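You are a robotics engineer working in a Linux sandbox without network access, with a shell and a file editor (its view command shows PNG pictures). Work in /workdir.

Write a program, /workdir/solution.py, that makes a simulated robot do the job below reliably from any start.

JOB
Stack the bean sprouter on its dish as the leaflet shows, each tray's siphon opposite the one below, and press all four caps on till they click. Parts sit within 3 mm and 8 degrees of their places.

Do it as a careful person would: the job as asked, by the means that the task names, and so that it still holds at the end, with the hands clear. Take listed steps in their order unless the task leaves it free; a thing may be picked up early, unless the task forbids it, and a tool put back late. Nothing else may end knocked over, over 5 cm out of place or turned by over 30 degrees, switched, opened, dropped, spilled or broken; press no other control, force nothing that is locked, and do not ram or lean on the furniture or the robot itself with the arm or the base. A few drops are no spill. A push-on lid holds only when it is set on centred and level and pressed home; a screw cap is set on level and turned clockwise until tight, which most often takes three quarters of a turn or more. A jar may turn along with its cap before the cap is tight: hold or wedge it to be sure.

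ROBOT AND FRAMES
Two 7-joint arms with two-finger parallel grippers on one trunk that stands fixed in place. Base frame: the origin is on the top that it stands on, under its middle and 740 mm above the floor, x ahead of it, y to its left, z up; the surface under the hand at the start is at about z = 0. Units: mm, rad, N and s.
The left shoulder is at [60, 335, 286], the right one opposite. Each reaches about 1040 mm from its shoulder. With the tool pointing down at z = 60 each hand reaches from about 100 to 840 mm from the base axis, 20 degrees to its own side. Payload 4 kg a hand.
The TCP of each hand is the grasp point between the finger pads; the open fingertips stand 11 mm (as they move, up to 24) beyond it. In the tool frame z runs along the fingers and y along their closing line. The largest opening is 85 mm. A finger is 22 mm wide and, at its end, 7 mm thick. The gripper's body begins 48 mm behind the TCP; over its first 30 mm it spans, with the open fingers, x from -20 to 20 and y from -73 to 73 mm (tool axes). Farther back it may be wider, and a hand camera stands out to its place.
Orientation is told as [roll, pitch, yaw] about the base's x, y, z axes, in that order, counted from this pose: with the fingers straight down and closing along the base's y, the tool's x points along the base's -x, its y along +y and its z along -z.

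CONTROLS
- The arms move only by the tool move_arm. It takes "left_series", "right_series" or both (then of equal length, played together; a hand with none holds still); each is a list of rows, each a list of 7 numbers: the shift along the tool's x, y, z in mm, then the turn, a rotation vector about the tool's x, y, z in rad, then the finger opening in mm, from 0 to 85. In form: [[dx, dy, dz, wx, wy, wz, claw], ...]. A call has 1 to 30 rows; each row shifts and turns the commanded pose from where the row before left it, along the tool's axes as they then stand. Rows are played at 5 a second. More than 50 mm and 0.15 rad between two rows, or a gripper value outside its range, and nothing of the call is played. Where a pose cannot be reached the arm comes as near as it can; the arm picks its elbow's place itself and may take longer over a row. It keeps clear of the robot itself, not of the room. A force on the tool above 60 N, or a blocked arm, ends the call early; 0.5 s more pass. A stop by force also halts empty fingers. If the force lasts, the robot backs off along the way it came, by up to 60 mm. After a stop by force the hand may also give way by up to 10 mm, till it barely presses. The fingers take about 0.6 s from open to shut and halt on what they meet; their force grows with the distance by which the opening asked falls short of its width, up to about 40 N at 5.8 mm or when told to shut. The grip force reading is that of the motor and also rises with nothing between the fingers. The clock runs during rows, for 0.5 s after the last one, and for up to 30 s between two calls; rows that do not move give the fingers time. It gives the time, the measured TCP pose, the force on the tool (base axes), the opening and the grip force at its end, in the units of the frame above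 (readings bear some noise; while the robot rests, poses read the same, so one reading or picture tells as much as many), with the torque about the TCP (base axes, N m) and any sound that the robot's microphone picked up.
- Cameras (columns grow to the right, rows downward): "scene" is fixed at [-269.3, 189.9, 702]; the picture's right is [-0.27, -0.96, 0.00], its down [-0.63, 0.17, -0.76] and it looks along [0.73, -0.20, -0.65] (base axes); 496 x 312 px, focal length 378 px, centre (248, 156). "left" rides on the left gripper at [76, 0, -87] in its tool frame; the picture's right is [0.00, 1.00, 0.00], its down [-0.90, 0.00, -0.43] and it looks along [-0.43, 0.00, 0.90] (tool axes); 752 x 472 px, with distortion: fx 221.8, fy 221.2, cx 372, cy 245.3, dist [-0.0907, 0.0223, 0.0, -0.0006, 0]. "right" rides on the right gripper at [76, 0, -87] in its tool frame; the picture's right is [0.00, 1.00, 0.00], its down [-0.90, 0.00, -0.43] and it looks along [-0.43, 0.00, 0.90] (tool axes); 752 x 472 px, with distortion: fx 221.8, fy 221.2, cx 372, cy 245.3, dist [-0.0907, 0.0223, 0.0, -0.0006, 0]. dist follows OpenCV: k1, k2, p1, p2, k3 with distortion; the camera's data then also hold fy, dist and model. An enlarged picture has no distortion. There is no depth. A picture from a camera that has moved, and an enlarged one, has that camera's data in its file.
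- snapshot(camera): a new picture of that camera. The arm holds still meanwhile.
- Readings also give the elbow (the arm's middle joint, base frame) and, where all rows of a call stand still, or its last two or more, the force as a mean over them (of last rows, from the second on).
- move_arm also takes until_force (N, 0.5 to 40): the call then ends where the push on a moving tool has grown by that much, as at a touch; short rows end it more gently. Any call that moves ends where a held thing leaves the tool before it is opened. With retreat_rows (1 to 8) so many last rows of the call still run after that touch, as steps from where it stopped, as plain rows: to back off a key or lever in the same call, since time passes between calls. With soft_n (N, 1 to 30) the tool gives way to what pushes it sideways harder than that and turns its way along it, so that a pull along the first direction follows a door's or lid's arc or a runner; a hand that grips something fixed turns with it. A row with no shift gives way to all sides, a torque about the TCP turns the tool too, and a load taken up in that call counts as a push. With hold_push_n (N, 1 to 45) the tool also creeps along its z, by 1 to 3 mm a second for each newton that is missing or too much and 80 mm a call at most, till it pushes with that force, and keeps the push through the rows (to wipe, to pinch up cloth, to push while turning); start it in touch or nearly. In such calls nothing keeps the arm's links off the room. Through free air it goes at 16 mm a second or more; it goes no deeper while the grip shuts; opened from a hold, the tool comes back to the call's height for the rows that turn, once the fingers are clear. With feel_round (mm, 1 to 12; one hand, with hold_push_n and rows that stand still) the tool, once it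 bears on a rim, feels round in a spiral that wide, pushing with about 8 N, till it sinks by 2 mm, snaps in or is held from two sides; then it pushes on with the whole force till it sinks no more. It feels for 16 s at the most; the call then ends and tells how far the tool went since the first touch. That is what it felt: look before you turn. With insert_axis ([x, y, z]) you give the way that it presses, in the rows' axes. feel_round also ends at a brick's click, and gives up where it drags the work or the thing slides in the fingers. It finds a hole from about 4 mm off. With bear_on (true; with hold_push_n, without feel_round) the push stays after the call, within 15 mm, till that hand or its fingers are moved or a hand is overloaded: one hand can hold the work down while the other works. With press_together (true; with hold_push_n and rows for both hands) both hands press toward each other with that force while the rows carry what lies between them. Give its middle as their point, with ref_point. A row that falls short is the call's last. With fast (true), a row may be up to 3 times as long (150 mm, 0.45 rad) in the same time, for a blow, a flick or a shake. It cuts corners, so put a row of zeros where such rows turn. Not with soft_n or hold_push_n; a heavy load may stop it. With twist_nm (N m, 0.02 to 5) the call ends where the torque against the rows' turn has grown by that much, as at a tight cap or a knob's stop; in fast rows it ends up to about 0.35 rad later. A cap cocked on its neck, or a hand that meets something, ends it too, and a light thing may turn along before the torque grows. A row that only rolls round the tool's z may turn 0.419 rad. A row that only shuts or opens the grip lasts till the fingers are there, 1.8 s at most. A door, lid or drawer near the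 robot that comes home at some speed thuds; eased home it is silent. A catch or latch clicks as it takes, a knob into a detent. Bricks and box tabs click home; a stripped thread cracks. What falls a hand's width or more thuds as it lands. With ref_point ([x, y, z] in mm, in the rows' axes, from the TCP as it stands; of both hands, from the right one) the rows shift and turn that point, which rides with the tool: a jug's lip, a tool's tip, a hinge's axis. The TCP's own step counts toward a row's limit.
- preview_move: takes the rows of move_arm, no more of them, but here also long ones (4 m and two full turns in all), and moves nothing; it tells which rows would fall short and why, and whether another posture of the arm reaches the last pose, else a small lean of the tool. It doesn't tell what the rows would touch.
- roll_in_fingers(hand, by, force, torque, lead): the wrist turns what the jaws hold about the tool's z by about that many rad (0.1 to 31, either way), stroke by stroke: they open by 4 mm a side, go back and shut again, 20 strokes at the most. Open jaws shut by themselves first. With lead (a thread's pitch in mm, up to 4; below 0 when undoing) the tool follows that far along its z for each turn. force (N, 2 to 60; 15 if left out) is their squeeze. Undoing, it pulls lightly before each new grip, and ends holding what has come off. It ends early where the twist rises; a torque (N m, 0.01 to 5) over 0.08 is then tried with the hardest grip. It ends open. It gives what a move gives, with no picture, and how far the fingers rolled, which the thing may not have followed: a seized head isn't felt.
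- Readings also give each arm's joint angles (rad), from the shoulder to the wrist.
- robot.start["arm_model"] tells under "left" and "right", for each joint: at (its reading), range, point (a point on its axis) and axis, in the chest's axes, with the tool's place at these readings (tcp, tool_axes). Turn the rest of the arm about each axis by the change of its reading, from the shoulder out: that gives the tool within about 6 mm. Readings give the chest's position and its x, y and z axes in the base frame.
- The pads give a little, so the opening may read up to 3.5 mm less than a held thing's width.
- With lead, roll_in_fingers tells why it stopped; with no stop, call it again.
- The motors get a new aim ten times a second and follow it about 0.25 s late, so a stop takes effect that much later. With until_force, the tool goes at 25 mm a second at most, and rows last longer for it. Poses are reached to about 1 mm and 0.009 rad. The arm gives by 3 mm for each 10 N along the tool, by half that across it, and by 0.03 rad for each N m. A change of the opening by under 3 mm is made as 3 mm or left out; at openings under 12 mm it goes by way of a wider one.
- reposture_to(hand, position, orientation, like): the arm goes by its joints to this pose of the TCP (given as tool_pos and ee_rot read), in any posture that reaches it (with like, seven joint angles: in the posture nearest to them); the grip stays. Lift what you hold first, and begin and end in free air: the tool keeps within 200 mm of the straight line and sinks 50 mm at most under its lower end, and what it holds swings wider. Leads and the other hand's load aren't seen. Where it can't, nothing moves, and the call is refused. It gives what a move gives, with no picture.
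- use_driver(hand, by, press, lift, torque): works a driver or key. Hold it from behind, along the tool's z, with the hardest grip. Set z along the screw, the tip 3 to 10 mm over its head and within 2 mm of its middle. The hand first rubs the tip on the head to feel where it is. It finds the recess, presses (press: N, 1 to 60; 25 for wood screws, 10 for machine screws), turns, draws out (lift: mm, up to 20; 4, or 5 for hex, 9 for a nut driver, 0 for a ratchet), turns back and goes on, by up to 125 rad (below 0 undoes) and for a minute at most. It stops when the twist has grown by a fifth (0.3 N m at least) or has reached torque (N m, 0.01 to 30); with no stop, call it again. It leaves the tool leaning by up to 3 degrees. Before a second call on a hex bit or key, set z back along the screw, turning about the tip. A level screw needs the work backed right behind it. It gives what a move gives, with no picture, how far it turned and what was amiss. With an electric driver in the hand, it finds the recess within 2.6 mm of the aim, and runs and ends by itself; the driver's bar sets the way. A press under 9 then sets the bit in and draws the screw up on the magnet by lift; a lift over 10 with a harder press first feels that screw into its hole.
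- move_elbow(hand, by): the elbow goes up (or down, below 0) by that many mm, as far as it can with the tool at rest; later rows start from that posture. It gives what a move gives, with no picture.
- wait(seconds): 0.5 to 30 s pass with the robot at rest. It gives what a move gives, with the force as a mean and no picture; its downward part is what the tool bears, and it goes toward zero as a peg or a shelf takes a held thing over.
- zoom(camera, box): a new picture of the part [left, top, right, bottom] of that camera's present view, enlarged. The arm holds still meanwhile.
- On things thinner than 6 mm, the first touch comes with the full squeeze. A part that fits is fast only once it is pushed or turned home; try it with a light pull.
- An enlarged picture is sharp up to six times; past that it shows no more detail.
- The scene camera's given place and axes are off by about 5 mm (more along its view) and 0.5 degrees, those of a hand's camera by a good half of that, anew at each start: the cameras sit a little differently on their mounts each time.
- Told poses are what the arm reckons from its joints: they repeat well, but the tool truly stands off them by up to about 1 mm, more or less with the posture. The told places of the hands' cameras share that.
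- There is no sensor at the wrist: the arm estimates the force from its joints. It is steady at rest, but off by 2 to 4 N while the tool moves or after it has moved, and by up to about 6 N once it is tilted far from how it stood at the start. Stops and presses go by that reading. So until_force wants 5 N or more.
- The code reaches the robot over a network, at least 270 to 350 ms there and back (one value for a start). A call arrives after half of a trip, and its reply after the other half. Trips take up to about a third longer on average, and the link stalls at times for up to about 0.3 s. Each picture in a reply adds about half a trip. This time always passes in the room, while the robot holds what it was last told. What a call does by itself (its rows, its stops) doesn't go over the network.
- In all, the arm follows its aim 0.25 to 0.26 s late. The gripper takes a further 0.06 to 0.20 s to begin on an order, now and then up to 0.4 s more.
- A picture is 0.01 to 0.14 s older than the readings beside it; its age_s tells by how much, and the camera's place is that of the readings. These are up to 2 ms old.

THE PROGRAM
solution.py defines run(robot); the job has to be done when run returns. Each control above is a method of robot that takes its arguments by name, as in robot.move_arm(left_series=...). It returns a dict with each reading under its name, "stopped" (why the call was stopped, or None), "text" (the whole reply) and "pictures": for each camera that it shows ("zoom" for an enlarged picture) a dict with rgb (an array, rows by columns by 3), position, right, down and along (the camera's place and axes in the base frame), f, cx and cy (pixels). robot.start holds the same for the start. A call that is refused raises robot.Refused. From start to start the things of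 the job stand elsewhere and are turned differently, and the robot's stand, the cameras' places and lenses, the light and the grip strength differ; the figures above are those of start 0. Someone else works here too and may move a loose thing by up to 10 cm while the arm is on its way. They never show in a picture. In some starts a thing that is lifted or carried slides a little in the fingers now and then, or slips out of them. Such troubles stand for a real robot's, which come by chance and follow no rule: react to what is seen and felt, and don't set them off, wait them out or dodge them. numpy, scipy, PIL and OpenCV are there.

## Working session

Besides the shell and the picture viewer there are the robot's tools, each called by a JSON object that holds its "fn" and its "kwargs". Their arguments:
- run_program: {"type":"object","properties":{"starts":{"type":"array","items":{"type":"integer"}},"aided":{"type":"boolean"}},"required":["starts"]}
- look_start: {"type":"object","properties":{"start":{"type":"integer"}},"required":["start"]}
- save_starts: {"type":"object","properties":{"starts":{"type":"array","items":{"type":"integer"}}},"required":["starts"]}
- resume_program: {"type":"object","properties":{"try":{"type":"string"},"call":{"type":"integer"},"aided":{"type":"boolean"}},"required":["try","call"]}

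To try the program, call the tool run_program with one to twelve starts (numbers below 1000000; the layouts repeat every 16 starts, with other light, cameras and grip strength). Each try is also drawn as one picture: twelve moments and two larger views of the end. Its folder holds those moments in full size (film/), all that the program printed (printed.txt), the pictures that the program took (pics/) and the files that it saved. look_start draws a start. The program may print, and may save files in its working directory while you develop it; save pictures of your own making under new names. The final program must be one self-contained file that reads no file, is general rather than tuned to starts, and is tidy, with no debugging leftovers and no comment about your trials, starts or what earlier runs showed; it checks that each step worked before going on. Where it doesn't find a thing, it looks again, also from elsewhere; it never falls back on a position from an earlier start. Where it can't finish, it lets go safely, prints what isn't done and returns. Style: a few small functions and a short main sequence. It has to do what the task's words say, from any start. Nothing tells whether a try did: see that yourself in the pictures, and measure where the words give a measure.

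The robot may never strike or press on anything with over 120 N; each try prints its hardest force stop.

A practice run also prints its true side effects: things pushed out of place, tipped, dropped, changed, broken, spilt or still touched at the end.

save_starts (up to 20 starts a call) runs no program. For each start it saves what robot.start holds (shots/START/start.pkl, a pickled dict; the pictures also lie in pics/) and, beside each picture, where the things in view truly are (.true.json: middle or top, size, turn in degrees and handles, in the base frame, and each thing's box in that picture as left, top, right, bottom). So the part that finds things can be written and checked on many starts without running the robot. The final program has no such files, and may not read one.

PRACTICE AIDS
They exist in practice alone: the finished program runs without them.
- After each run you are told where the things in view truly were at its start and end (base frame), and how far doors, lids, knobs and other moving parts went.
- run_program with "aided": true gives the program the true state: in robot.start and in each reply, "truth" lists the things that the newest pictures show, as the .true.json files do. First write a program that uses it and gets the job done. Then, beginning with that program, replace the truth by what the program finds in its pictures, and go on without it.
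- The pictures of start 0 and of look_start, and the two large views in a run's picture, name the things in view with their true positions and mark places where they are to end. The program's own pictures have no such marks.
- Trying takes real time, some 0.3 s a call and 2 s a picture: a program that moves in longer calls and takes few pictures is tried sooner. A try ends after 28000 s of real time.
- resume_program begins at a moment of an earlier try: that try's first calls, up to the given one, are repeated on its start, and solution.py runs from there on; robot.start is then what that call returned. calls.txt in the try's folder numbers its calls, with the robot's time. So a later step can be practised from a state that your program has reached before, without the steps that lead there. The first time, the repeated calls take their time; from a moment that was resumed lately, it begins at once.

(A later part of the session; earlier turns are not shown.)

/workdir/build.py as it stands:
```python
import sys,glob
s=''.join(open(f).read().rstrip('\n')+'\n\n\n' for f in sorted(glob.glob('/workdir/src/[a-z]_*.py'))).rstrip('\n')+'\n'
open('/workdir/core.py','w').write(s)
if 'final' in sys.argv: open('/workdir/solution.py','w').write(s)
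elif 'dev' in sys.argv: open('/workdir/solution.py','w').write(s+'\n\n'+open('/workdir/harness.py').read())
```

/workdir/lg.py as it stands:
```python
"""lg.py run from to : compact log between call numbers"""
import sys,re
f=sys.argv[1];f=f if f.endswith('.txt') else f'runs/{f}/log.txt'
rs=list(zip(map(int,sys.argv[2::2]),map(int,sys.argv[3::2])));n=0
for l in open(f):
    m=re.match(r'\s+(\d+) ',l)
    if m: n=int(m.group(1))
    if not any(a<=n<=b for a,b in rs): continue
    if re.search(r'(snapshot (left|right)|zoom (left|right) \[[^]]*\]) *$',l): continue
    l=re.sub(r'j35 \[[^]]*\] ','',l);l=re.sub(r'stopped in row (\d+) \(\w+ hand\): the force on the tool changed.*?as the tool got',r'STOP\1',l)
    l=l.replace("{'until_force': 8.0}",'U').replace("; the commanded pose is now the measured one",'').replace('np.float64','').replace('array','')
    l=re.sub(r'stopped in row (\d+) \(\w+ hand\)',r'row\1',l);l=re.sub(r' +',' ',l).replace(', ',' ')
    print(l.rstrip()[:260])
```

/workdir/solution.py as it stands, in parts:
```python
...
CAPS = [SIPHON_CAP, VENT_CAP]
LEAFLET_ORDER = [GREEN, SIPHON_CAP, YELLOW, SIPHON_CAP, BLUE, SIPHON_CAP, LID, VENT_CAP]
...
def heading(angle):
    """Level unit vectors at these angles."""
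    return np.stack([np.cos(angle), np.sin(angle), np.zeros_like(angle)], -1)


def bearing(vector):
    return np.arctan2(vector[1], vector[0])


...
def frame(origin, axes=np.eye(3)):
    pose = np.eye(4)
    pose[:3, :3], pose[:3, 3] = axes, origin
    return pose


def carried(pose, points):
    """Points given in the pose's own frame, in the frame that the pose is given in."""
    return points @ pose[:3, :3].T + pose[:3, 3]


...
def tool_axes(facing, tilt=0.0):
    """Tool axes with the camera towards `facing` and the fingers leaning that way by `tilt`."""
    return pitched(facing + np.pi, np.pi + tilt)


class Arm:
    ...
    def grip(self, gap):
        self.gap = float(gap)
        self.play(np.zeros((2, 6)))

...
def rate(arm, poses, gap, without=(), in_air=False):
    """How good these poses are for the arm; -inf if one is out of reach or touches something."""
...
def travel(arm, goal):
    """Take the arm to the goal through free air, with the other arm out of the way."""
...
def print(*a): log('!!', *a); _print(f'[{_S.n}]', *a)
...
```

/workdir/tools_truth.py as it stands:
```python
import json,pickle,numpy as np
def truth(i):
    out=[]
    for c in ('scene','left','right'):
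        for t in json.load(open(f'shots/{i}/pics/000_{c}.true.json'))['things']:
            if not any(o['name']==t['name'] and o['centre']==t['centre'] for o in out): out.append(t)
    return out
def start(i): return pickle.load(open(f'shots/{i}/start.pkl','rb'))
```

```bash
cd /workdir && python3 lg.py 026_start37 104 128 276 345; ls runs/026_start35/pics | tail -60 | head -30
```

```text
 104 t218 repo r [447.6 -194.0 131.3] [-0. 0. -2.88] F [1.4 0.2 0.3] g 85.1 0.1
 fit yellow tray from [ 448.3 -194.25 0. ] to [ 446.73 -197.85 0.46] axis [0.2 0.02] share 0.94
 find_siphon (([ 445.83 -243.01 24.48]) (-91.1) (45.17))
> take right yellow tray[ 446.73 -197.85 0. ] [ 446.73 -197.85 46.3 ]
 107 t222 move r [446.7 -198.0 101.3] [-0. -0. -2.88] F [1.3 2.0 0.6] g 37.6 0.2
 108 t225 move r [446.4 -197.7 46.8] [-0. -0. -2.88] F [-0.2 0.5 1.7] g 37.6 0.1 U
 109 t227 move r [446.4 -197.8 46.8] [-0. -0. -2.88] F [-0.5 0.7 3.1] g 19.6 42.4
 110 t228 move r [446.3 -198.1 100.1] [-0. 0. -2.88] F [1.0 1.7 -1.1] g 0.0 34.6 row7: the held thing left the tool
!! Trouble: the yellow tray slipped out of the fingers.
> free_hands
 111 t230 move r [446.5 -198.0 99.7] [-0. -0. -2.88] F [0.8 1.2 0.1] g 12.0 0.1
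 112 t232 move r [446.6 -198.0 150.1] [-0. 0. -2.88] F [0.8 1.5 -0.1] g 12.0 0.0
 113 t233 move r [446.4 -198.2 185.2] [-0. 0. -2.88] F [0.8 1.1 0.2] g 84.7 0.1
> survey
 114 t237 repo r [450.9 -319.8 638.8] [ 0. 0.79 -3.14] F [1.0 -1.7 0.9] g 84.7 0.1
 115 t238 repo l [399.4 269.7 399.5] [ 0. -0. 3.14] F [0.2 0.9 0.2] g 85.1 0.0
 117 t242 repo l [450.0 318.8 639.6] [ 0. 0.78 -3.14] F [1.8 1.0 -3.5] g 85.1 0.0
 118 t244 repo r [400.7 -269.5 400.2] [0. 0. 3.14] F [1.4 0.9 1.9] g 84.7 0.0
 stock [('dish' [230 90 0]) ('green tray' [229 91 29]) ('yellow tray' [451 -190 0]) ('blue tray' [502 403 0]) ('lid' [207 281 0]) ('vent cap' [254 414 0]) ('siphon cap' [353 -402 0]) ('siphon cap' [217 -341 0])]
> approach yellow tray[ 451.21 -189.89 0. ]
 120 t248 repo r [451.1 -190.4 131.1] [-0. 0. -2.88] F [0.8 -0.2 0.8] g 84.7 0.0
 fit yellow tray from [ 451.21 -189.89 0. ] to [ 449.33 -193.42 0.4 ] axis [0.2 0.04] share 0.93
 find_siphon (([ 451.21 -238.41 24.43]) (-87.6) (45.03))
> take right yellow tray[ 449.33 -193.42 0. ] [ 449.33 -193.42 46.3 ]
 123 t251 move r [449.6 -194.2 101.5] [-0. 0. -2.88] F [-0.1 0.3 1.8] g 38.4 0.0
 124 t255 move r [449.4 -193.9 47.2] [-0. 0. -2.88] F [-0.3 1.0 2.0] g 38.4 0.1 U
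 125 t257 move r [449.6 -193.8 47.5] [-0. 0. -2.88] F [-0.3 1.5 3.2] g 19.6 43.0
 126 t258 move r [449.6 -193.9 91.8] [-0. 0. -2.88] F [0.1 1.8 -0.1] g 0.0 34.6 row6: the held thing left the tool
!! Trouble: the yellow tray slipped out of the fingers.
> free_hands
 127 t260 move r [449.6 -193.9 91.9] [-0. 0. -2.88] F [0.1 1.7 -0.1] g 12.0 0.1
 128 t262 move r [449.4 -194.3 141.4] [-0. 0. -2.88] F [0.5 0.6 -0.9] g 12.0 0.1
 276 t549 move r [249.8 298.1 83.3] [ 0. 0. -1.83] F [-0.2 1.1 0.9] g 50.4 0.0
 277 t552 move r [249.4 297.7 29.3] [ 0. 0. -1.83] F [-0.6 1.6 0.7] g 50.4 0.0 U
 278 t554 move r [249.4 298.0 29.4] [ 0. 0. -1.83] F [-0.5 1.5 0.5] g 31.2 42.7
 279 t556 move r [249.7 298.3 99.9] [ 0. 0. -1.83] F [0.8 -0.3 -0.4] g 31.2 42.8
> press_on right
> line_up right
 280 t558 repo r [249.5 298.2 210.0] [ 0. 0. -1.83] F [-0.1 0.7 -1.3] g 30.8 33.8
 281 t560 repo r [248.6 206.0 242.1] [ 0. 0. -1.83] F [0.9 1.0 -0.2] g 33.2 28.2
 282 t563 repo r [227.8 89.3 250.4] [ 0. 0. -1.83] F [-0.4 2.2 -0.8] g 33.2 28.2
 fit lid from [228.3 89.64 143.4 ] to [228.08 89.73 143.31] axis [0. 0.] share 0.83
 fit vent cap from [228.03 89.45 221. ] to [228.03 89.45 221. ] axis [-0. -0.] share 0.00
!! Trouble: the vent cap sits badly in the fingers.
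> free_hands
> set_down right
 286 t568 repo r [386.5 -109.7 231.5] [-0. 0.01 -2.46] F [-0.3 2.0 0.2] g 33.2 28.1
 287 t571 repo r [390.5 -330.2 210.0] [-0. 0. -3.09] F [1.3 1.1 -0.7] g 33.6 28.0
 288 t574 repo r [460.3 -99.9 220.9] [-0. 0. -2.6] F [0.6 0.1 0.2] g 33.6 27.7
 289 t576 repo r [347.6 165.6 209.7] [-0. 0. -2.1] F [2.0 0.3 0.1] g 33.6 27.9
 290 t578 repo r [347.8 164.9 99.5] [-0. 0. -2.1] F [0.0 1.2 0.8] g 33.6 27.9
> lower right [347.74 164.91 29.4 ]
 291 t581 move r [347.8 165.2 51.4] [ 0. 0. -2.1] F [0.6 0.2 1.7] g 33.6 27.6 U
 292 t585 move r [347.9 165.0 25.3] [ 0. 0. -2.1] F [0.7 0.0 0.4] g 33.6 27.4 U
 short by -4.1
 293 t587 move r [347.9 165.0 25.5] [ 0. 0. -2.1] F [0.8 0.1 0.4] g 46.0 0.2
 294 t589 move r [347.5 165.3 75.6] [-0. 0. -2.1] F [0.9 0.0 -1.0] g 46.0 0.0
 295 t591 move r [347.5 164.7 109.3] [ 0. 0. -2.1] F [0.2 0.7 0.7] g 85.1 0.0
> survey
 296 t594 repo r [532.1 -46.0 405.8] [ 0.01 0.39 -2.6 ] F [0.5 0.4 0.6] g 85.1 0.1
 297 t597 repo r [449.8 -319.3 640.4] [ 0. 0.79 -3.14] F [1.1 -1.0 0.7] g 85.1 0.2
 298 t599 repo l [399.6 269.5 399.6] [ 0. 0. -3.14] F [2.0 1.8 -0.7] g 85.1 0.0
 300 t601 repo l [450.0 320.2 640.7] [0. 0.79 3.14] F [2.3 0.2 -1.5] g 85.1 0.0
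 301 t604 repo r [399.9 -270.1 399.7] [ 0. 0. -3.14] F [1.4 0.5 1.5] g 85.1 0.1
 stock [('dish' [228 92 0]) ('green tray' [228 92 29]) ('yellow tray' [228 92 67]) ('blue tray' [229 91 105]) ('lid' [228 90 143]) ('vent cap' [341 170 0])]
> approach vent cap[340.69 170.19 0. ]
 303 t607 repo r [453.1 -50.8 278.6] [-0. -0. -2.62] F [0.5 -0.9 0.2] g 85.1 0.1
 304 t609 repo r [340.4 169.7 113.2] [ 0. 0. -2.09] F [-0.8 -0.4 -0.5] g 85.1 0.0
 fit vent cap from [342.32 163.11 0. ] to [340.86 159.71 -0. ] axis [0. 0.] share 0.28
 find_cap (([334.46 166.44 15.8 ]) ([ 0.89 -0.45 0. ]))
 307 t615 repo r [529.6 -43.4 407.8] [ 0.01 0.39 -2.61] F [0.8 -0.1 0.0] g 85.1 0.1
 308 t617 repo r [449.4 -320.4 640.4] [ 0.01 0.79 -3.14] F [1.4 0.2 0.6] g 85.1 0.1
 309 t620 repo l [513.3 200.9 356.0] [-0.01 0.15 2.9 ] F [0.2 -0.5 0.3] g 85.1 0.1
 310 t622 repo l [390.9 137.2 103.7] [-0. -0.49 2.67] F [0.3 2.7 0.9] g 85.1 0.2
 fit vent cap from [333.91 166.33 0. ] to [335.49 165.04 0. ] axis [0. 0.] share 0.53
 find_cap (([333.97 166.03 15.8 ]) ([ 0.89 -0.45 0. ]))
> take left vent cap[333.97 166.03 15.8 ] [355.02 155.31 29.12]
 313 t627 move l [378.0 143.5 77.9] [-0. -0.49 2.67] F [0.1 1.7 -0.7] g 50.0 0.2
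 314 t631 move l [355.3 154.6 29.7] [-0. -0.49 2.67] F [0.4 0.8 0.9] g 50.0 0.0 U
 315 t632 move l [355.2 154.7 29.6] [-0. -0.49 2.67] F [0.3 0.6 1.0] g 31.5 42.9
 316 t635 move l [355.9 154.3 100.9] [-0. -0.49 2.67] F [-0.3 0.2 2.2] g 31.5 42.2
> set_down left
 317 t638 repo l [356.5 153.6 160.0] [-0. -0.49 2.67] F [1.7 2.4 3.3] g 31.5 42.4
 318 t642 repo l [376.6 52.2 159.7] [0.01 0.29 2.46] F [-0.1 1.7 -1.5] g 31.5 42.7
 319 t645 repo l [536.8 -286.6 159.6] [-0.01 1.08 2.23] F [3.8 -0.1 -2.5] g 31.5 41.5
 320 t647 repo l [537.2 -287.1 94.2] [-0.01 1.08 2.23] F [3.1 -0.3 -2.7] g 31.5 41.6
> lower left [ 537.21 -286.35 24.06]
 321 t650 move l [537.9 -287.2 45.9] [-0.01 1.08 2.23] F [1.8 -1.9 -2.4] g 31.5 41.3 U
 322 t653 move l [537.6 -287.0 23.3] [-0.01 1.09 2.22] F [2.9 -0.9 0.6] g 31.5 41.6 U
 short by -0.8
 323 t654 move l [537.6 -286.1 20.7] [-0.01 1.08 2.23] F [2.5 0.3 -0.9] g 43.5 0.2
 324 t656 move l [509.9 -251.0 45.0] [-0.01 1.08 2.22] F [2.9 -0.9 -2.9] g 43.1 0.0
 325 t658 move l [491.3 -226.7 62.1] [-0.01 1.08 2.22] F [0.9 -0.7 -1.8] g 85.1 0.0
> approach vent cap[ 546. -297. 0.]
 326 t660 repo l [491.6 -227.0 160.4] [-0.01 1.08 2.22] F [0.8 0.6 -1.2] g 85.1 0.0
 327 t664 repo l [645.8 21.7 419.3] [0. 0.93 2.66] F [1.4 -0.3 -2.6] g 85.1 0.0
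 328 t668 repo l [449.7 319.8 640.3] [-0.01 0.79 3.13] F [2.5 0.5 -2.1] g 85.1 0.2
 329 t670 repo r [573.6 -302.4 387.7] [ 0. 0.39 -3.13] F [0.1 -0.9 1.0] g 85.1 0.0
 330 t673 repo r [546.1 -296.6 113.6] [-0. 0. 3.14] F [0.1 -0.1 1.5] g 85.1 0.1
 fit vent cap from [ 546. -297. 0.] to [ 544.98 -299.47 0. ] axis [-0. 0.] share 0.76
 find_cap (([ 544.98 -299.47 0. ]) ([0. 0. 1.]))
> take right vent cap[ 544.98 -299.47 0. ] [ 544.98 -299.47 28.8 ]
 333 t676 move r [545.6 -300.3 83.8] [-0. 0. 3.14] F [0.6 0.7 0.3] g 50.0 0.1
 334 t679 move r [545.1 -299.8 29.5] [-0. 0. 3.14] F [0.2 0.4 1.8] g 50.0 0.1 U
 335 t681 move r [545.1 -299.8 29.5] [-0. 0. 3.14] F [0.2 0.5 2.0] g 31.5 42.7
 336 t684 move r [545.3 -299.7 99.9] [-0. 0. 3.14] F [-0.5 1.3 -1.3] g 31.5 42.9
> press_on right
> line_up right
 337 t686 repo r [545.8 -300.0 209.4] [-0. 0. 3.14] F [1.9 0.4 -0.3] g 31.5 43.2
 338 t688 repo r [467.1 -89.5 226.6] [-0. 0. -2.71] F [-0.6 2.5 0.1] g 0.0 34.0 stopped (right hand): the held thing left the tool thud
!! Trouble: the vent cap slipped out of the fingers.
> free_hands
 339 t690 move r [469.8 -94.0 226.4] [ 0. 0. -2.72] F [1.1 1.1 0.2] g 12.0 0.1
 340 t692 move r [472.1 -98.4 276.6] [ 0.01 0. -2.72] F [0.9 1.2 -0.2] g 12.0 0.1
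 341 t694 move r [474.5 -102.2 310.8] [ 0.01 0. -2.73] F [-0.1 1.1 -1.3] g 85.1 0.0
> survey
 342 t697 repo r [449.9 -320.5 640.3] [ 0. 0.78 -3.14] F [0.7 -1.3 -0.9] g 85.1 0.0
 343 t699 repo l [399.9 269.6 399.4] [ 0. 0. -3.14] F [-0.9 -0.6 0.3] g 85.1 0.1
 345 t701 repo l [449.6 319.9 640.6] [-0. 0.78 3.14] F [1.6 0.8 -3.0] g 85.1 0.1
258_zoom.json
258_zoom.png
260_zoom.json
260_zoom.png
267_left.json
267_left.png
268_zoom.json
268_zoom.png
272_left.json
272_left.png
273_zoom.json
273_zoom.png
284_left.json
284_left.png
285_zoom.json
285_zoom.png
286_zoom.json
286_zoom.png
297_left.json
297_left.png
300_right.json
300_right.png
304_left.json
304_left.png
305_zoom.json
305_zoom.png
314_left.json
314_left.png
315_zoom.json
315_zoom.png
```

```bash
cd /workdir && cat mont.py; ls runs/026_start35/pics | grep png | tr '\n' ' '; echo; sed -n 240,247p runs/026_start35/calls.txt | cut -c1-200; ls runs/026_start37/pics | grep png | tr '\n' ' '; sed -n 280,287p runs/026_start37/calls.txt | cut -c1-200
```

```text
import sys,cv2,numpy as np
def mont(files,out,cols=3,scale=1.0,label=True):
    ims=[cv2.imread(f) if isinstance(f,str) else f for f in files]
    ims=[cv2.resize(i,None,fx=scale,fy=scale,interpolation=cv2.INTER_AREA if scale<1 else cv2.INTER_CUBIC) for i in ims]
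    H=max(i.shape[0] for i in ims);W=max(i.shape[1] for i in ims)
    rows=(len(ims)+cols-1)//cols
    M=np.zeros((rows*H,cols*W,3),np.uint8)
    for k,i in enumerate(ims):
        if label and isinstance(files[k],str): cv2.putText(i,files[k].split('/')[-1][:-4],(3,14),0,.45,(255,0,255),1)
        M[k//cols*H:k//cols*H+i.shape[0],k%cols*W:k%cols*W+i.shape[1]]=i
    cv2.imwrite(out,M)
if __name__=='__main__':
    mont(sys.argv[4:],sys.argv[1],int(sys.argv[2]),float(sys.argv[3]))
000_left.png 000_right.png 000_scene.png 003_left.png 004_right.png 007_left.png 010_left.png 012_right.png 016_right.png 021_left.png 022_zoom.png 025_zoom.png 028_zoom.png 031_zoom.png 033_zoom.png 040_right.png 041_zoom.png 044_zoom.png 047_zoom.png 050_zoom.png 052_zoom.png 056_right.png 057_zoom.png 065_right.png 066_zoom.png 068_zoom.png 076_right.png 077_zoom.png 079_right.png 080_zoom.png 092_right.png 093_zoom.png 094_zoom.png 122_right.png 123_zoom.png 125_right.png 126_zoom.png 139_left.png 143_right.png 145_right.png 146_zoom.png 148_right.png 149_zoom.png 162_left.png 165_right.png 168_right.png 169_zoom.png 171_right.png 172_zoom.png 182_right.png 183_zoom.png 187_zoom.png 193_right.png 194_zoom.png 200_left.png 201_zoom.png 218_right.png 219_zoom.png 227_right.png 228_zoom.png 229_zoom.png 247_left.png 248_zoom.png 257_left.png 258_zoom.png 260_zoom.png 267_left.png 268_zoom.png 272_left.png 273_zoom.png 284_left.png 285_zoom.png 286_zoom.png 297_left.png 300_right.png 304_left.png 305_zoom.png 314_left.png 315_zoom.png 316_zoom.png 333_left.png 334_zoom.png 350_left.png 351_zoom.png 358_left.png 359_zoom.png 363_zoom.png 369_left.png 370_zoom.png 374_left.png 375_zoom.png 384_left.png 385_zoom.png 386_zoom.png 
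240 495.9 s reposture_to
241 498.5 s reposture_to
242 500.0 s reposture_to
243 500.4 s snapshot
244 501.1 s zoom
245 501.8 s zoom
246 504.4 s reposture_to
247 506.3 s reposture_to
000_left.png 000_right.png 000_scene.png 003_left.png 004_right.png 007_left.png 010_left.png 013_right.png 016_right.png 020_left.png 021_zoom.png 024_zoom.png 027_zoom.png 029_zoom.png 032_zoom.png 039_right.png 040_zoom.png 043_zoom.png 046_zoom.png 049_zoom.png 051_zoom.png 058_left.png 059_zoom.png 068_left.png 069_zoom.png 071_zoom.png 079_left.png 080_zoom.png 083_left.png 084_zoom.png 094_left.png 097_right.png 101_left.png 102_zoom.png 112_left.png 113_zoom.png 115_zoom.png 132_right.png 133_zoom.png 145_left.png 148_right.png 151_right.png 152_zoom.png 163_left.png 166_right.png 169_right.png 170_zoom.png 177_right.png 178_zoom.png 180_zoom.png 187_right.png 188_zoom.png 194_left.png 195_zoom.png 203_left.png 204_zoom.png 205_zoom.png 222_left.png 223_zoom.png 231_left.png 232_zoom.png 234_zoom.png 241_left.png 242_zoom.png 247_right.png 248_zoom.png 258_right.png 259_zoom.png 260_zoom.png 278_right.png 279_zoom.png 290_right.png 291_zoom.png 293_zoom.png 300_right.png 301_zoom.png 304_right.png 305_zoom.png 318_right.png 319_zoom.png 328_right.png 329_zoom.png 330_zoom.png 345_left.png 348_right.png 351_right.png 352_zoom.png 358_left.png 359_zoom.png 379_right.png 380_zoom.png 393_left.png 396_right.png 399_left.png 402_right.png 407_left.png 408_zoom.png 413_right.png 414_zoom.png 434_left.png 435_zoom.png 443_left.png 444_zoom.png 445_zoom.png 280 558.3 s reposture_to
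281 560.5 s reposture_to
282 562.7 s reposture_to
283 563.0 s snapshot
284 563.6 s zoom
285 564.1 s zoom
286 568.5 s reposture_to
287 571.0 s reposture_to
```

```bash
cd /workdir && python3 mont.py /tmp/m.png 3 0.6 runs/026_start35/pics/284_left.png runs/026_start35/pics/286_zoom.png runs/026_start35/pics/316_zoom.png runs/026_start37/pics/328_right.png runs/026_start37/pics/330_zoom.png runs/026_start37/pics/445_zoom.png
```

```text
(no output)
```

View /tmp/m.png

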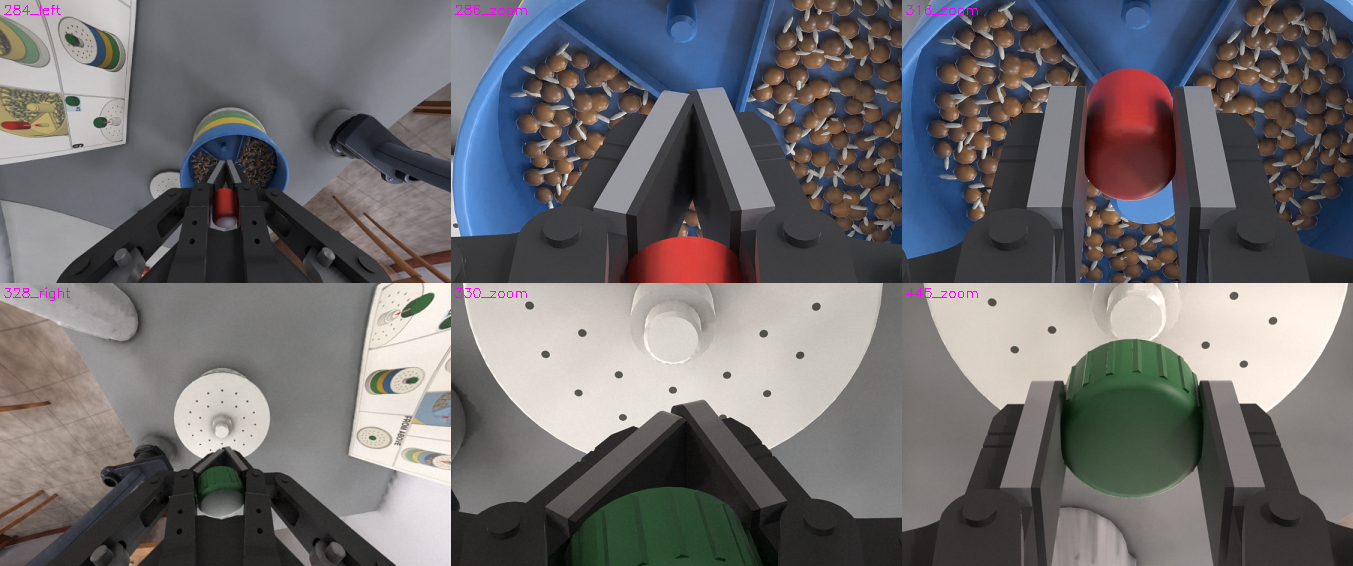

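```bash
cd /workdir && cat mock.py | head -120; python3 lg.py 026_start38 220 232
```

```text
import sys,time,pickle,glob,numpy as np
from core import *
import core
from tools_truth import start
np.set_printoptions(precision=2,suppress=True,linewidth=200)
class Mock:
    class Refused(Exception): pass
    def __init__(s,i):
        s.start=start(i%16);s.r={k:v for k,v in s.start.items() if k!='pictures'};s.n=0;s.room=None;s.t=0;s.width=0
    def setp(s,h,T):
        s.r=dict(s.r);s.r[h+'_tool_pos']=T[:3,3].tolist();s.r[h+'_ee_rot']=Rotation.from_matrix(T[:3,:3]@tool_axes(np.pi).T).as_euler('xyz').tolist();s.n+=1;s.r['heard']=None
    def arm(s,h): return s.room.arms[h=='right']
    def move_arm(s,**k):
        h='left' if 'left_series' in k else 'right';a=s.arm(h);T=a.aim
        for r in k[h+'_series']: T=T@frame(r[:3],turn(r[3:6]))
        s.setp(h,T);g=r[6];s.r[h+'_finger_gap']=max(g,s.width);s.r['heard']='snap';s.t+=.8+.2*len(k[h+'_series'])
        if not a.reaches(T) and s.room.stack: print('   slide out of reach',h,T[:3,3],a.posture(T))
        return s.r
    def reposture_to(s,hand,position,orientation,like):
        a=s.arm(hand);q=a.posture(a.pose)
        T=frame(position,Rotation.from_euler('xyz',orientation).as_matrix()@tool_axes(np.pi));s.setp(hand,T);s.t+=1.5+2.8*np.abs(a.posture(T)-q).max()
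        if s.room.stack:
            c=[clearance(a,p,max(a.gap,s.width),in_air=True) for p in np.linspace(q,a.posture(T),15)]
            if min(c)<4: print(f'<{hand[0]} {a.load.part.name[:3] if a.load else "-"} {c[0]:.0f},{min(c):.0f},{c[-1]:.0f}@{position[0]:.0f},{position[1]:.0f},{position[2]:.0f}>',end=' ')
        if V: print('    swing',hand,np.round(position),a.posture(T))
        return s.r
def layout(i):
    f=glob.glob(f'runs/01[01]_start{16+i%16}/snaps.pkl')[0];S,T=pickle.load(open(f,'rb'));return [View(s['pic']) for s in S],T
V='-v' in sys.argv;TOPPLE='-t' in sys.argv
SD,LOW=core.set_down,core.lower
def go(i,jitter=0):
    m=Mock(i);room=m.room=Room(m);views,T=layout(i)
    for a in room.arms: a.swing(frame([400,270*a.side,400],tool_axes(0.)))
    room.place_leaflet(views);ok=room.take_stock(views);rng=np.random.default_rng(i)
    print('layout',i,len(room.loose),room.stack[0].foot[:2].round(),end=' ')
    if jitter:
        for it in room.loose+room.stack:
            for _ in range(20):
                p=it.pose.copy();p[:2,3]+=rng.uniform(-jitter,jitter,2)
                if room.clearance(part_balls(it.part,p),[it])>8: it.pose=p;break
    if TOPPLE:
        for it in room.loose:
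            if it.part in CAPS: it.pose=frame(it.foot+UP*it.part.radius,pitched(rng.uniform(0,6.28),np.pi/2)) if rng.random()<.7 else frame(it.foot+UP*it.part.top,pitched(0,np.pi))
    def measure(arm,item,*a,**k):
        m.width=item.part.width or 0
        if arm.load: m.width=arm.load.part.width
        if item.part in TRAYS and item.siphon is None: item.siphon=45.0;item.pose=frame(item.foot,turn(UP*rng.uniform(0,6.28)))
        if item.part not in CAPS and item.foot[2]>10 and item not in room.stack: item.pose[2,3]=room.seat(item.part)[2]
    core.measure=core.measure_cap=measure;core.measure_hold=lambda arm:None;core.lower=lambda a,p:LOW(a,raised(p,4))+4
    class Z: picture=None
    for a in room.arms: a.snapshot=lambda:None;a.zoom=lambda it:Z
    room.notice=lambda *a:None
    def survey(*a): raise KeyError
    core.survey=survey
    core.fit_mount=lambda p,*a:((len(p)<5 and print('G%d'%len(p),end=' ')) or np.zeros(6),a[1],0)
    def set_down(arm):
        it=arm.load;f=it.foot.copy();t=np.degrees(np.arccos(-arm.pose[2,2]));z=it.axis[2];SD(arm);V and print(f'[{it.part.name[:2]} {arm.name[0]} {t:.0f} {f[0]:.0f},{f[1]:.0f}'+(f' {z:.0f}>{it.axis[2]:.0f}]' if z<.9 else ']'),end=' ')
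    core.set_down=set_down;t0=time.time()
    try:
        for part in LEAFLET_ORDER: add(room,part)
        for arm in room.arms: travel(arm,arm.rest)
    except (Trouble,KeyError) as t: print('FAIL',t,[(it.foot.round(),it.axis) for it in room.loose if it.part is room.todo[0]])
    print('sim %.0f cpu %.0f'%(m.t,time.time()-t0),flush=True)
if __name__=='__main__':
    for i in [int(x) for x in sys.argv[1:] if x.isdigit()] or range(16): go(i,60 if i>=16 else 0)
 220 t445 move r [174.5 -131.4 249.5] [ 0. 0.01 -2.09] F [-1.1 -2.3 -0.9] g 85.1 0.0
> approach lid[269.31 155.21 0. ]
 221 t448 repo r [234.5 17.2 219.8] [ 0. 0. -2.09] F [-0.3 -1.8 0.1] g 85.1 0.1
 222 t450 repo r [269.2 155.0 123.2] [ 0. 0. -2.09] F [0.0 -0.2 0.8] g 85.1 0.1
 fit lid from [272.36 159.58 0. ] to [272.65 159.42 0.68] axis [0.13 0.39] share 1.00
> take right lid[272.65 159.42 0. ] [272.65 159.42 38.3 ]
 225 t453 move r [272.7 158.5 93.1] [ 0. 0. -2.09] F [-0.6 -2.0 1.6] g 46.5 0.2
 226 t457 move r [272.7 159.0 39.1] [ 0. 0. -2.09] F [0.1 -1.2 0.7] g 46.5 0.0 U
 227 t458 move r [272.6 159.0 39.0] [ 0. 0. -2.09] F [0.1 -1.4 0.7] g 27.6 38.2
 228 t460 move r [272.4 158.8 100.7] [ 0. 0.01 -2.09] F [0.1 -1.1 -1.5] g 0.0 28.3 row8: the held thing left the tool
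!! Trouble: the lid slipped out of the fingers.
> free_hands
 229 t462 move r [272.5 159.0 100.7] [ 0. 0. -2.09] F [-0.1 -0.5 -1.4] g 12.0 0.1
 230 t464 move r [271.9 158.4 150.4] [ 0. 0.01 -2.09] F [0.1 -1.9 -0.8] g 12.0 0.0
 231 t466 move r [271.9 158.3 185.4] [ 0. 0.01 -2.09] F [0.2 -2.1 -1.1] g 85.1 0.1
> survey
 232 t468 repo r [485.1 -41.0 431.2] [-0.01 0.39 -2.61] F [0.9 -1.3 -0.6] g 85.1 0.1
```

```bash
cd /workdir && cat > probe5.py <<'EOF'
_line_up = line_up
_drops = []
def line_up(arm):
    room, item = arm.room, arm.load
    step = len(LEAFLET_ORDER) - len(room.todo)
    seed = int(abs(room.stack[0].foot[0]) / 10) + int(abs(room.stack[0].foot[1]) / 10)
    rng = np.random.default_rng(seed * 10 + step)
    if item.part not in CAPS and step not in _drops:
        _drops.append(step)
        kind = ['cap', 'big', 'stack'][(step // 2 + seed) % 3]
        hosts = {'cap': [i for i in room.loose if i.part in CAPS], 'big': [i for i in room.loose if i.part not in CAPS], 'stack': []}[kind] or room.stack[-1:]
        poses = []
        for _ in range(60):
            h = hosts[rng.integers(len(hosts))]
            off = rng.uniform(10, 75) if h.part in CAPS else rng.uniform(15, 140)
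            foot = h.foot + heading(rng.uniform(0, 6.3)) * off
            foot[2] = max(70, h.foot[2] + h.part.top + rng.uniform(35, 70))
            p = frame(foot - carried(frame(0.0, tool_axes(bearing(foot - arm.shoulder))), arm.hold[:3, 3]), tool_axes(bearing(foot - arm.shoulder)))
            if rate(arm, [p], 40, in_air=True) > -np.inf:
                travel(arm, p); print('DROP', item.part.name, 'on', h.part.name, 'off %.0f' % off, foot.round())
                arm.grip(item.part.width + 15)
    return _line_up(arm)
EOF
python3 build.py dev; cat probe5.py >> solution.py
```

```text
(no output)
```

{"fn": "run_program", "kwargs": {"starts": [2,4,6,9,12,13], "aided": true}}

```text
start 2: the program ran to its end; ended at 1220 s after 496 calls; force stops 0; side effects: none; picture: runs/027_start2/film.png
truly, at the start (base frame, mm): drip dish middle [497.0, 65.0, 18.0], turned 72.0 degrees; sprouting tray middle [194.0, 88.0, 23.0], turned 89.0 degrees; sprouting tray middle [200.0, -150.0, 23.0], turned 4.0 degrees; sprouting tray middle [729.0, -128.0, 23.0], turned 170.0 degrees; sprouter lid middle [728.0, 186.0, 19.0], turned 148.0 degrees; siphon cap middle [404.0, -160.0, 11.0], turned 4.0 degrees; siphon cap middle [446.0, -148.0, 11.0], turned 80.0 degrees; siphon cap middle [771.0, 45.0, 11.0], turned -65.0 degrees; vent cap middle [854.0, -80.0, 9.0], turned 122.0 degrees; leaflet middle [478.0, -335.0, 133.0], turned -180.0 degrees
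truly, at the end (base frame, mm): drip dish middle [497.0, 65.0, 18.0], turned 72.0 degrees; sprouting tray middle [497.0, 66.0, 52.0], turned 121.0 degrees; sprouting tray middle [497.0, 65.0, 90.0], turned -60.0 degrees; sprouting tray middle [498.0, 64.0, 128.0], turned 120.0 degrees; sprouter lid middle [674.0, 250.0, 19.0], turned 104.0 degrees; siphon cap middle [476.0, 103.0, 127.0], turned -66.0 degrees; vent cap middle [854.0, -80.0, 9.0], turned 122.0 degrees
[46] DROP green tray on yellow tray off 124 [ 315. -195.  104.]
[47] Trouble: the green tray slipped out of the fingers.
[91] Trouble: the green tray is not to be seen where it was.
[160] Trouble: the fingers missed the siphon cap.
[212] DROP yellow tray on green tray off 30 [496.  97. 127.]
[213] Trouble: the yellow tray slipped out of the fingers.
[388] DROP lid on blue tray off 107 [570. 143. 189.]
[389] Trouble: the lid slipped out of the fingers.
[416] Trouble: the fingers missed the lid.
[441] Trouble: the fingers missed the lid.
[460] Trouble: the lid is not to be seen where it was.
[477] Trouble: the lid is not to be seen where it was.
[494] Trouble: the lid is not to be seen where it was.
[494] Giving up: the lid could not be put on. Not put on: lid, vent cap.

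start 4: the program ran to its end; ended at 866 s after 275 calls; force stops 0; side effects: none; picture: runs/027_start4/film.png
truly, at the start (base frame, mm): drip dish middle [349.0, 95.0, 18.0], turned -105.0 degrees; sprouting tray middle [260.0, -230.0, 23.0], turned -145.0 degrees; sprouting tray middle [578.0, -296.0, 23.0], turned 79.0 degrees; sprouting tray middle [532.0, 368.0, 23.0], turned -22.0 degrees; sprouter lid middle [320.0, 289.0, 19.0], turned -94.0 degrees; siphon cap middle [237.0, -375.0, 11.0], turned -39.0 degrees; siphon cap middle [413.0, -127.0, 11.0], turned -121.0 degrees; siphon cap middle [313.0, 508.0, 11.0], turned 117.0 degrees; vent cap middle [222.0, 406.0, 9.0], turned -169.0 degrees; leaflet middle [643.0, 31.0, 133.0], turned -94.0 degrees
truly, at the end (base frame, mm): drip dish middle [349.0, 95.0, 18.0], turned -105.0 degrees; sprouting tray middle [364.0, 320.0, 40.0], turned -76.0 degrees; sprouting tray middle [578.0, -296.0, 23.0], turned 79.0 degrees; sprouting tray middle [532.0, 368.0, 23.0], turned -22.0 degrees; sprouter lid middle [320.0, 289.0, 19.0], turned -94.0 degrees; siphon cap middle [237.0, -375.0, 11.0], turned -39.0 degrees; siphon cap middle [413.0, -127.0, 11.0], turned -121.0 degrees; siphon cap middle [313.0, 508.0, 11.0], turned 117.0 degrees; vent cap middle [222.0, 406.0, 9.0], turned -169.0 degrees
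[50] DROP green tray on lid off 25 [339. 301.  78.]
[51] Trouble: the green tray slipped out of the fingers.
[97] Trouble: the green tray is not to be seen where it was.
[141] Trouble: the green tray is not to be seen where it was.
[185] Trouble: the green tray is not to be seen where it was.
[229] Trouble: the green tray is not to be seen where it was.
[273] Trouble: the green tray is not to be seen where it was.
[273] Giving up: the green tray could not be put on. Not put on: green tray, siphon cap, yellow tray, siphon cap, blue tray, siphon cap, lid, vent cap.

start 6: the program ran to its end; ended at 1283 s after 525 calls; force stops 0; side effects: sprout lid on the floor; picture: runs/027_start6/film.png
truly, at the start (base frame, mm): drip dish middle [186.0, -87.0, 18.0], turned 62.0 degrees; sprouting tray middle [238.0, -295.0, 23.0], turned -85.0 degrees; sprouting tray middle [581.0, -454.0, 23.0], turned 79.0 degrees; sprouting tray middle [471.0, 271.0, 23.0], turned -49.0 degrees; sprouter lid middle [273.0, 159.0, 19.0], turned -93.0 degrees; siphon cap middle [303.0, -489.0, 11.0], turned 15.0 degrees; siphon cap middle [359.0, -171.0, 11.0], turned -123.0 degrees; siphon cap middle [106.0, 72.0, 11.0], turned 21.0 degrees; vent cap middle [288.0, 351.0, 9.0], turned -1.0 degrees; leaflet middle [576.0, -130.0, 133.0], turned -93.0 degrees
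truly, at the end (base frame, mm): drip dish middle [186.0, -87.0, 18.0], turned 62.0 degrees; sprouting tray middle [186.0, -88.0, 52.0], turned -89.0 degrees; sprouting tray middle [187.0, -87.0, 90.0], turned 89.0 degrees; sprouting tray middle [186.0, -87.0, 128.0], turned -90.0 degrees; sprouter lid middle [-707.0, -90.0, -721.0], turned -141.0 degrees; siphon cap middle [186.0, -132.0, 127.0], turned 107.0 degrees; vent cap middle [288.0, 351.0, 9.0], turned -1.0 degrees
[52] DROP green tray on dish off 131 [ 141. -210.   96.]
[53] Trouble: the green tray slipped out of the fingers.
[181] Trouble: the fingers met something on the way to the yellow tray.
[200] DROP yellow tray on siphon cap off 48 [ 339. -521.   84.]
[201] Trouble: the yellow tray slipped out of the fingers.
[295] DROP blue tray on lid off 19 [252. 156.  78.]
[296] Trouble: the blue tray slipped out of the fingers.
[384] Trouble: the lid was not found.
[400] DROP lid on blue tray off 41 [146. -79. 217.]
[401] Trouble: the lid slipped out of the fingers.
[434] Trouble: the lid was not found.
[464] Trouble: the lid was not found.
[494] Trouble: the lid was not found.
[524] Trouble: the lid was not found.
[524] Giving up: the lid could not be put on. Not put on: lid, vent cap.

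start 9: the program ran to its end; ended at 854 s after 274 calls; force stops 0; side effects: none; picture: runs/027_start9/film.png
truly, at the start (base frame, mm): drip dish middle [450.0, 52.0, 18.0], turned -120.0 degrees; sprouting tray middle [126.0, -176.0, 23.0], turned -111.0 degrees; sprouting tray middle [473.0, -247.0, 23.0], turned 107.0 degrees; sprouting tray middle [490.0, 293.0, 23.0], turned -115.0 degrees; sprouter lid middle [213.0, 189.0, 19.0], turned -130.0 degrees; siphon cap middle [377.0, -368.0, 11.0], turned 24.0 degrees; siphon cap middle [607.0, -376.0, 11.0], turned 39.0 degrees; siphon cap middle [474.0, 527.0, 11.0], turned -148.0 degrees; vent cap middle [515.0, 447.0, 9.0], turned 112.0 degrees; leaflet middle [674.0, 28.0, 133.0], turned -90.0 degrees
truly, at the end (base frame, mm): drip dish middle [450.0, 52.0, 18.0], turned -120.0 degrees; sprouting tray middle [514.0, -28.0, 44.0], turned -72.0 degrees; sprouting tray middle [473.0, -247.0, 23.0], turned 107.0 degrees; sprouting tray middle [490.0, 293.0, 23.0], turned -115.0 degrees; sprouter lid middle [213.0, 189.0, 19.0], turned -130.0 degrees; siphon cap middle [377.0, -368.0, 11.0], turned 24.0 degrees; siphon cap middle [607.0, -376.0, 11.0], turned 39.0 degrees; siphon cap middle [474.0, 527.0, 11.0], turned -148.0 degrees; vent cap middle [515.0, 447.0, 9.0], turned 112.0 degrees
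[49] DROP green tray on dish off 86 [503. -15.  94.]
[50] Trouble: the green tray slipped out of the fingers.
[96] Trouble: the green tray is not to be seen where it was.
[140] Trouble: the green tray is not to be seen where it was.
[184] Trouble: the green tray is not to be seen where it was.
[228] Trouble: the green tray is not to be seen where it was.
[272] Trouble: the green tray is not to be seen where it was.
[272] Giving up: the green tray could not be put on. Not put on: green tray, siphon cap, yellow tray, siphon cap, blue tray, siphon cap, lid, vent cap.

start 12: the program ran to its end; ended at 877 s after 295 calls; force stops 0; side effects: none; picture: runs/027_start12/film.png
truly, at the start (base frame, mm): drip dish middle [484.0, -98.0, 18.0], turned 3.0 degrees; sprouting tray middle [977.0, -59.0, 23.0], turned 85.0 degrees; sprouting tray middle [712.0, -52.0, 23.0], turned 95.0 degrees; sprouting tray middle [257.0, 140.0, 23.0], turned -25.0 degrees; sprouter lid middle [251.0, -44.0, 19.0], turned 4.0 degrees; siphon cap middle [1000.0, 156.0, 11.0], turned 12.0 degrees; siphon cap middle [547.0, 147.0, 11.0], turned -11.0 degrees; siphon cap middle [121.0, 79.0, 11.0], turned 99.0 degrees; vent cap middle [186.0, -162.0, 9.0], turned -122.0 degrees; leaflet middle [573.0, 310.0, 133.0], turned 6.0 degrees
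truly, at the end (base frame, mm): drip dish middle [484.0, -98.0, 18.0], turned 3.0 degrees; sprouting tray middle [594.0, -118.0, 63.0], turned 85.0 degrees; sprouting tray middle [712.0, -52.0, 23.0], turned 95.0 degrees; sprouting tray middle [257.0, 140.0, 23.0], turned -25.0 degrees; sprouter lid middle [251.0, -44.0, 19.0], turned 4.0 degrees; siphon cap middle [1000.0, 156.0, 11.0], turned 12.0 degrees; siphon cap middle [547.0, 147.0, 11.0], turned -11.0 degrees; siphon cap middle [121.0, 79.0, 11.0], turned 99.0 degrees; vent cap middle [186.0, -162.0, 9.0], turned -122.0 degrees
[65] Trouble: the green tray slipped out of the fingers.
[113] Trouble: the green tray is not to be seen where it was.
[158] Trouble: the green tray is not to be seen where it was.
[203] Trouble: the green tray is not to be seen where it was.
[248] Trouble: the green tray is not to be seen where it was.
[293] Trouble: the green tray is not to be seen where it was.
[293] Giving up: the green tray could not be put on. Not put on: green tray, siphon cap, yellow tray, siphon cap, blue tray, siphon cap, lid, vent cap.

start 13: the program ran to its end; ended at 1138 s after 392 calls; force stops 0; side effects: none; picture: runs/027_start13/film.png
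truly, at the start (base frame, mm): drip dish middle [211.0, 33.0, 18.0], turned -116.0 degrees; sprouting tray middle [249.0, -206.0, 23.0], turned 9.0 degrees; sprouting tray middle [579.0, -349.0, 23.0], turned -18.0 degrees; sprouting tray middle [471.0, 95.0, 23.0], turned -165.0 degrees; sprouter lid middle [324.0, 322.0, 19.0], turned 110.0 degrees; siphon cap middle [429.0, -144.0, 11.0], turned 63.0 degrees; siphon cap middle [207.0, -318.0, 11.0], turned 172.0 degrees; siphon cap middle [352.0, 128.0, 11.0], turned -19.0 degrees; vent cap middle [203.0, 461.0, 9.0], turned -167.0 degrees; leaflet middle [676.0, 3.0, 133.0], turned -90.0 degrees
truly, at the end (base frame, mm): drip dish middle [211.0, 33.0, 18.0], turned -116.0 degrees; sprouting tray middle [210.0, 33.0, 52.0], turned -16.0 degrees; sprouting tray middle [431.0, 197.0, 47.0], turned 38.0 degrees; sprouting tray middle [471.0, 95.0, 23.0], turned -165.0 degrees; sprouter lid middle [324.0, 322.0, 19.0], turned 110.0 degrees; siphon cap middle [429.0, -144.0, 11.0], turned 63.0 degrees; siphon cap middle [207.0, -318.0, 11.0], turned 173.0 degrees; siphon cap middle [253.0, 21.0, 51.0], turned -20.0 degrees; vent cap middle [203.0, 461.0, 9.0], turned -167.0 degrees
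[64] DROP green tray on siphon cap off 11 [ 209. -308.   71.]
[65] Trouble: the green tray slipped out of the fingers.
[171] DROP yellow tray on blue tray off 103 [432. 187.  93.]
[172] Trouble: the yellow tray slipped out of the fingers.
[219] Trouble: the yellow tray is not to be seen where it was.
[262] Trouble: the yellow tray is not to be seen where it was.
[305] Trouble: the yellow tray is not to be seen where it was.
[348] Trouble: the yellow tray is not to be seen where it was.
[391] Trouble: the yellow tray is not to be seen where it was.
[391] Giving up: the yellow tray could not be put on. Not put on: yellow tray, siphon cap, blue tray, siphon cap, lid, vent cap.
```

```bash
cd /workdir && for s in 2 4 9 12 13; do ls runs/027_start$s/pics/*zoom.png | tail -1; done > /tmp/z.txt; for s in 2 4 9 12 13; do z=$(ls runs/027_start$s/pics/*zoom.png | tail -1); n=$(basename $z _zoom.png); p=$(ls runs/027_start$s/pics/$(printf %03d $((10#$n-1)))_*.png); echo $p $z; done > /tmp/z.txt; cat /tmp/z.txt; python3 mont.py /tmp/m.png 4 0.5 $(cat /tmp/z.txt); for s in 2 4 9 12 13; do grep -o "\(tray\|lid\) \[[^]]*\] y[-0-9]* t[0-9]*" runs/027_start$s/log.txt | awk '$NF!="t0"' | tail -3; echo; done; python3 lg.py 027_start12 58 68
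```

```text
runs/027_start2/pics/549_left.png runs/027_start2/pics/550_zoom.png
runs/027_start4/pics/322_left.png runs/027_start4/pics/323_zoom.png
runs/027_start9/pics/320_left.png runs/027_start9/pics/321_zoom.png
runs/027_start12/pics/342_right.png runs/027_start12/pics/343_zoom.png
runs/027_start13/pics/445_left.png runs/027_start13/pics/446_zoom.png
lid [674, 252, 26] y0 t165
lid [674, 249, 19] y0 t179
lid [674, 250, 19] y0 t180

tray [364, 320, 40] y-76 t17

tray [514, -28, 44] y-72 t20

tray [594, -118, 63] y85 t4

tray [208, -303, 107] y6 t12
tray [295, -47, 160] y11 t6
tray [431, 197, 47] y38 t23

 58 t150 repo r [643.7 -206.9 131.7] [-0. 0. -2.88] F [-1.7 -1.1 -0.6] g 85.1 0.0
 fit green tray from [ 643.76 -207.5 0. ] to [ 643.94 -207.65 0.34] axis [ 0.33 -0. ] share 0.99
 find_siphon (([ 653.6  -163.66 24.28]) (77.6) (45.04))
> take right green tray[ 643.94 -207.65 0. ] [ 643.94 -207.65 46.3 ]
 61 t154 move r [643.9 -207.5 101.4] [-0. 0. -2.88] F [-1.3 -1.0 0.1] g 38.3 0.1
 62 t157 move r [643.8 -207.7 45.9] [-0. 0. -2.88] F [-1.1 -1.2 1.2] g 38.3 0.1 U
 63 t159 move r [643.9 -207.6 46.6] [-0. 0. -2.88] F [-1.2 -1.5 1.4] g 20.0 35.5
 64 t161 move r [644.0 -207.9 116.6] [-0. 0. -2.88] F [-1.7 -0.9 -2.3] g 20.0 36.5 tray [643 -207 93] y78 t0
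> stack_on right
 65 t163 repo r [561.1 -75.3 118.3] [-0.01 0.01 -2.63] F [-4.3 5.1 0.8] g 0.0 26.8 stopped (right hand): the held thing left the tool tray [594 -118 63] y85 t4
!! Trouble: the green tray slipped out of the fingers.
> free_hands
 66 t164 move r [566.4 -85.0 118.2] [ 0. 0.01 -2.65] F [-1.4 -0.6 -0.2] g 12.1 0.0
 67 t166 move r [570.9 -94.5 168.5] [ 0.01 0.01 -2.66] F [-1.7 -0.9 -0.3] g 12.1 0.1
 68 t168 move r [574.8 -103.7 203.7] [ 0.01 0.01 -2.67] F [-1.1 -0.9 0.0] g 85.1 0.1
> survey
```

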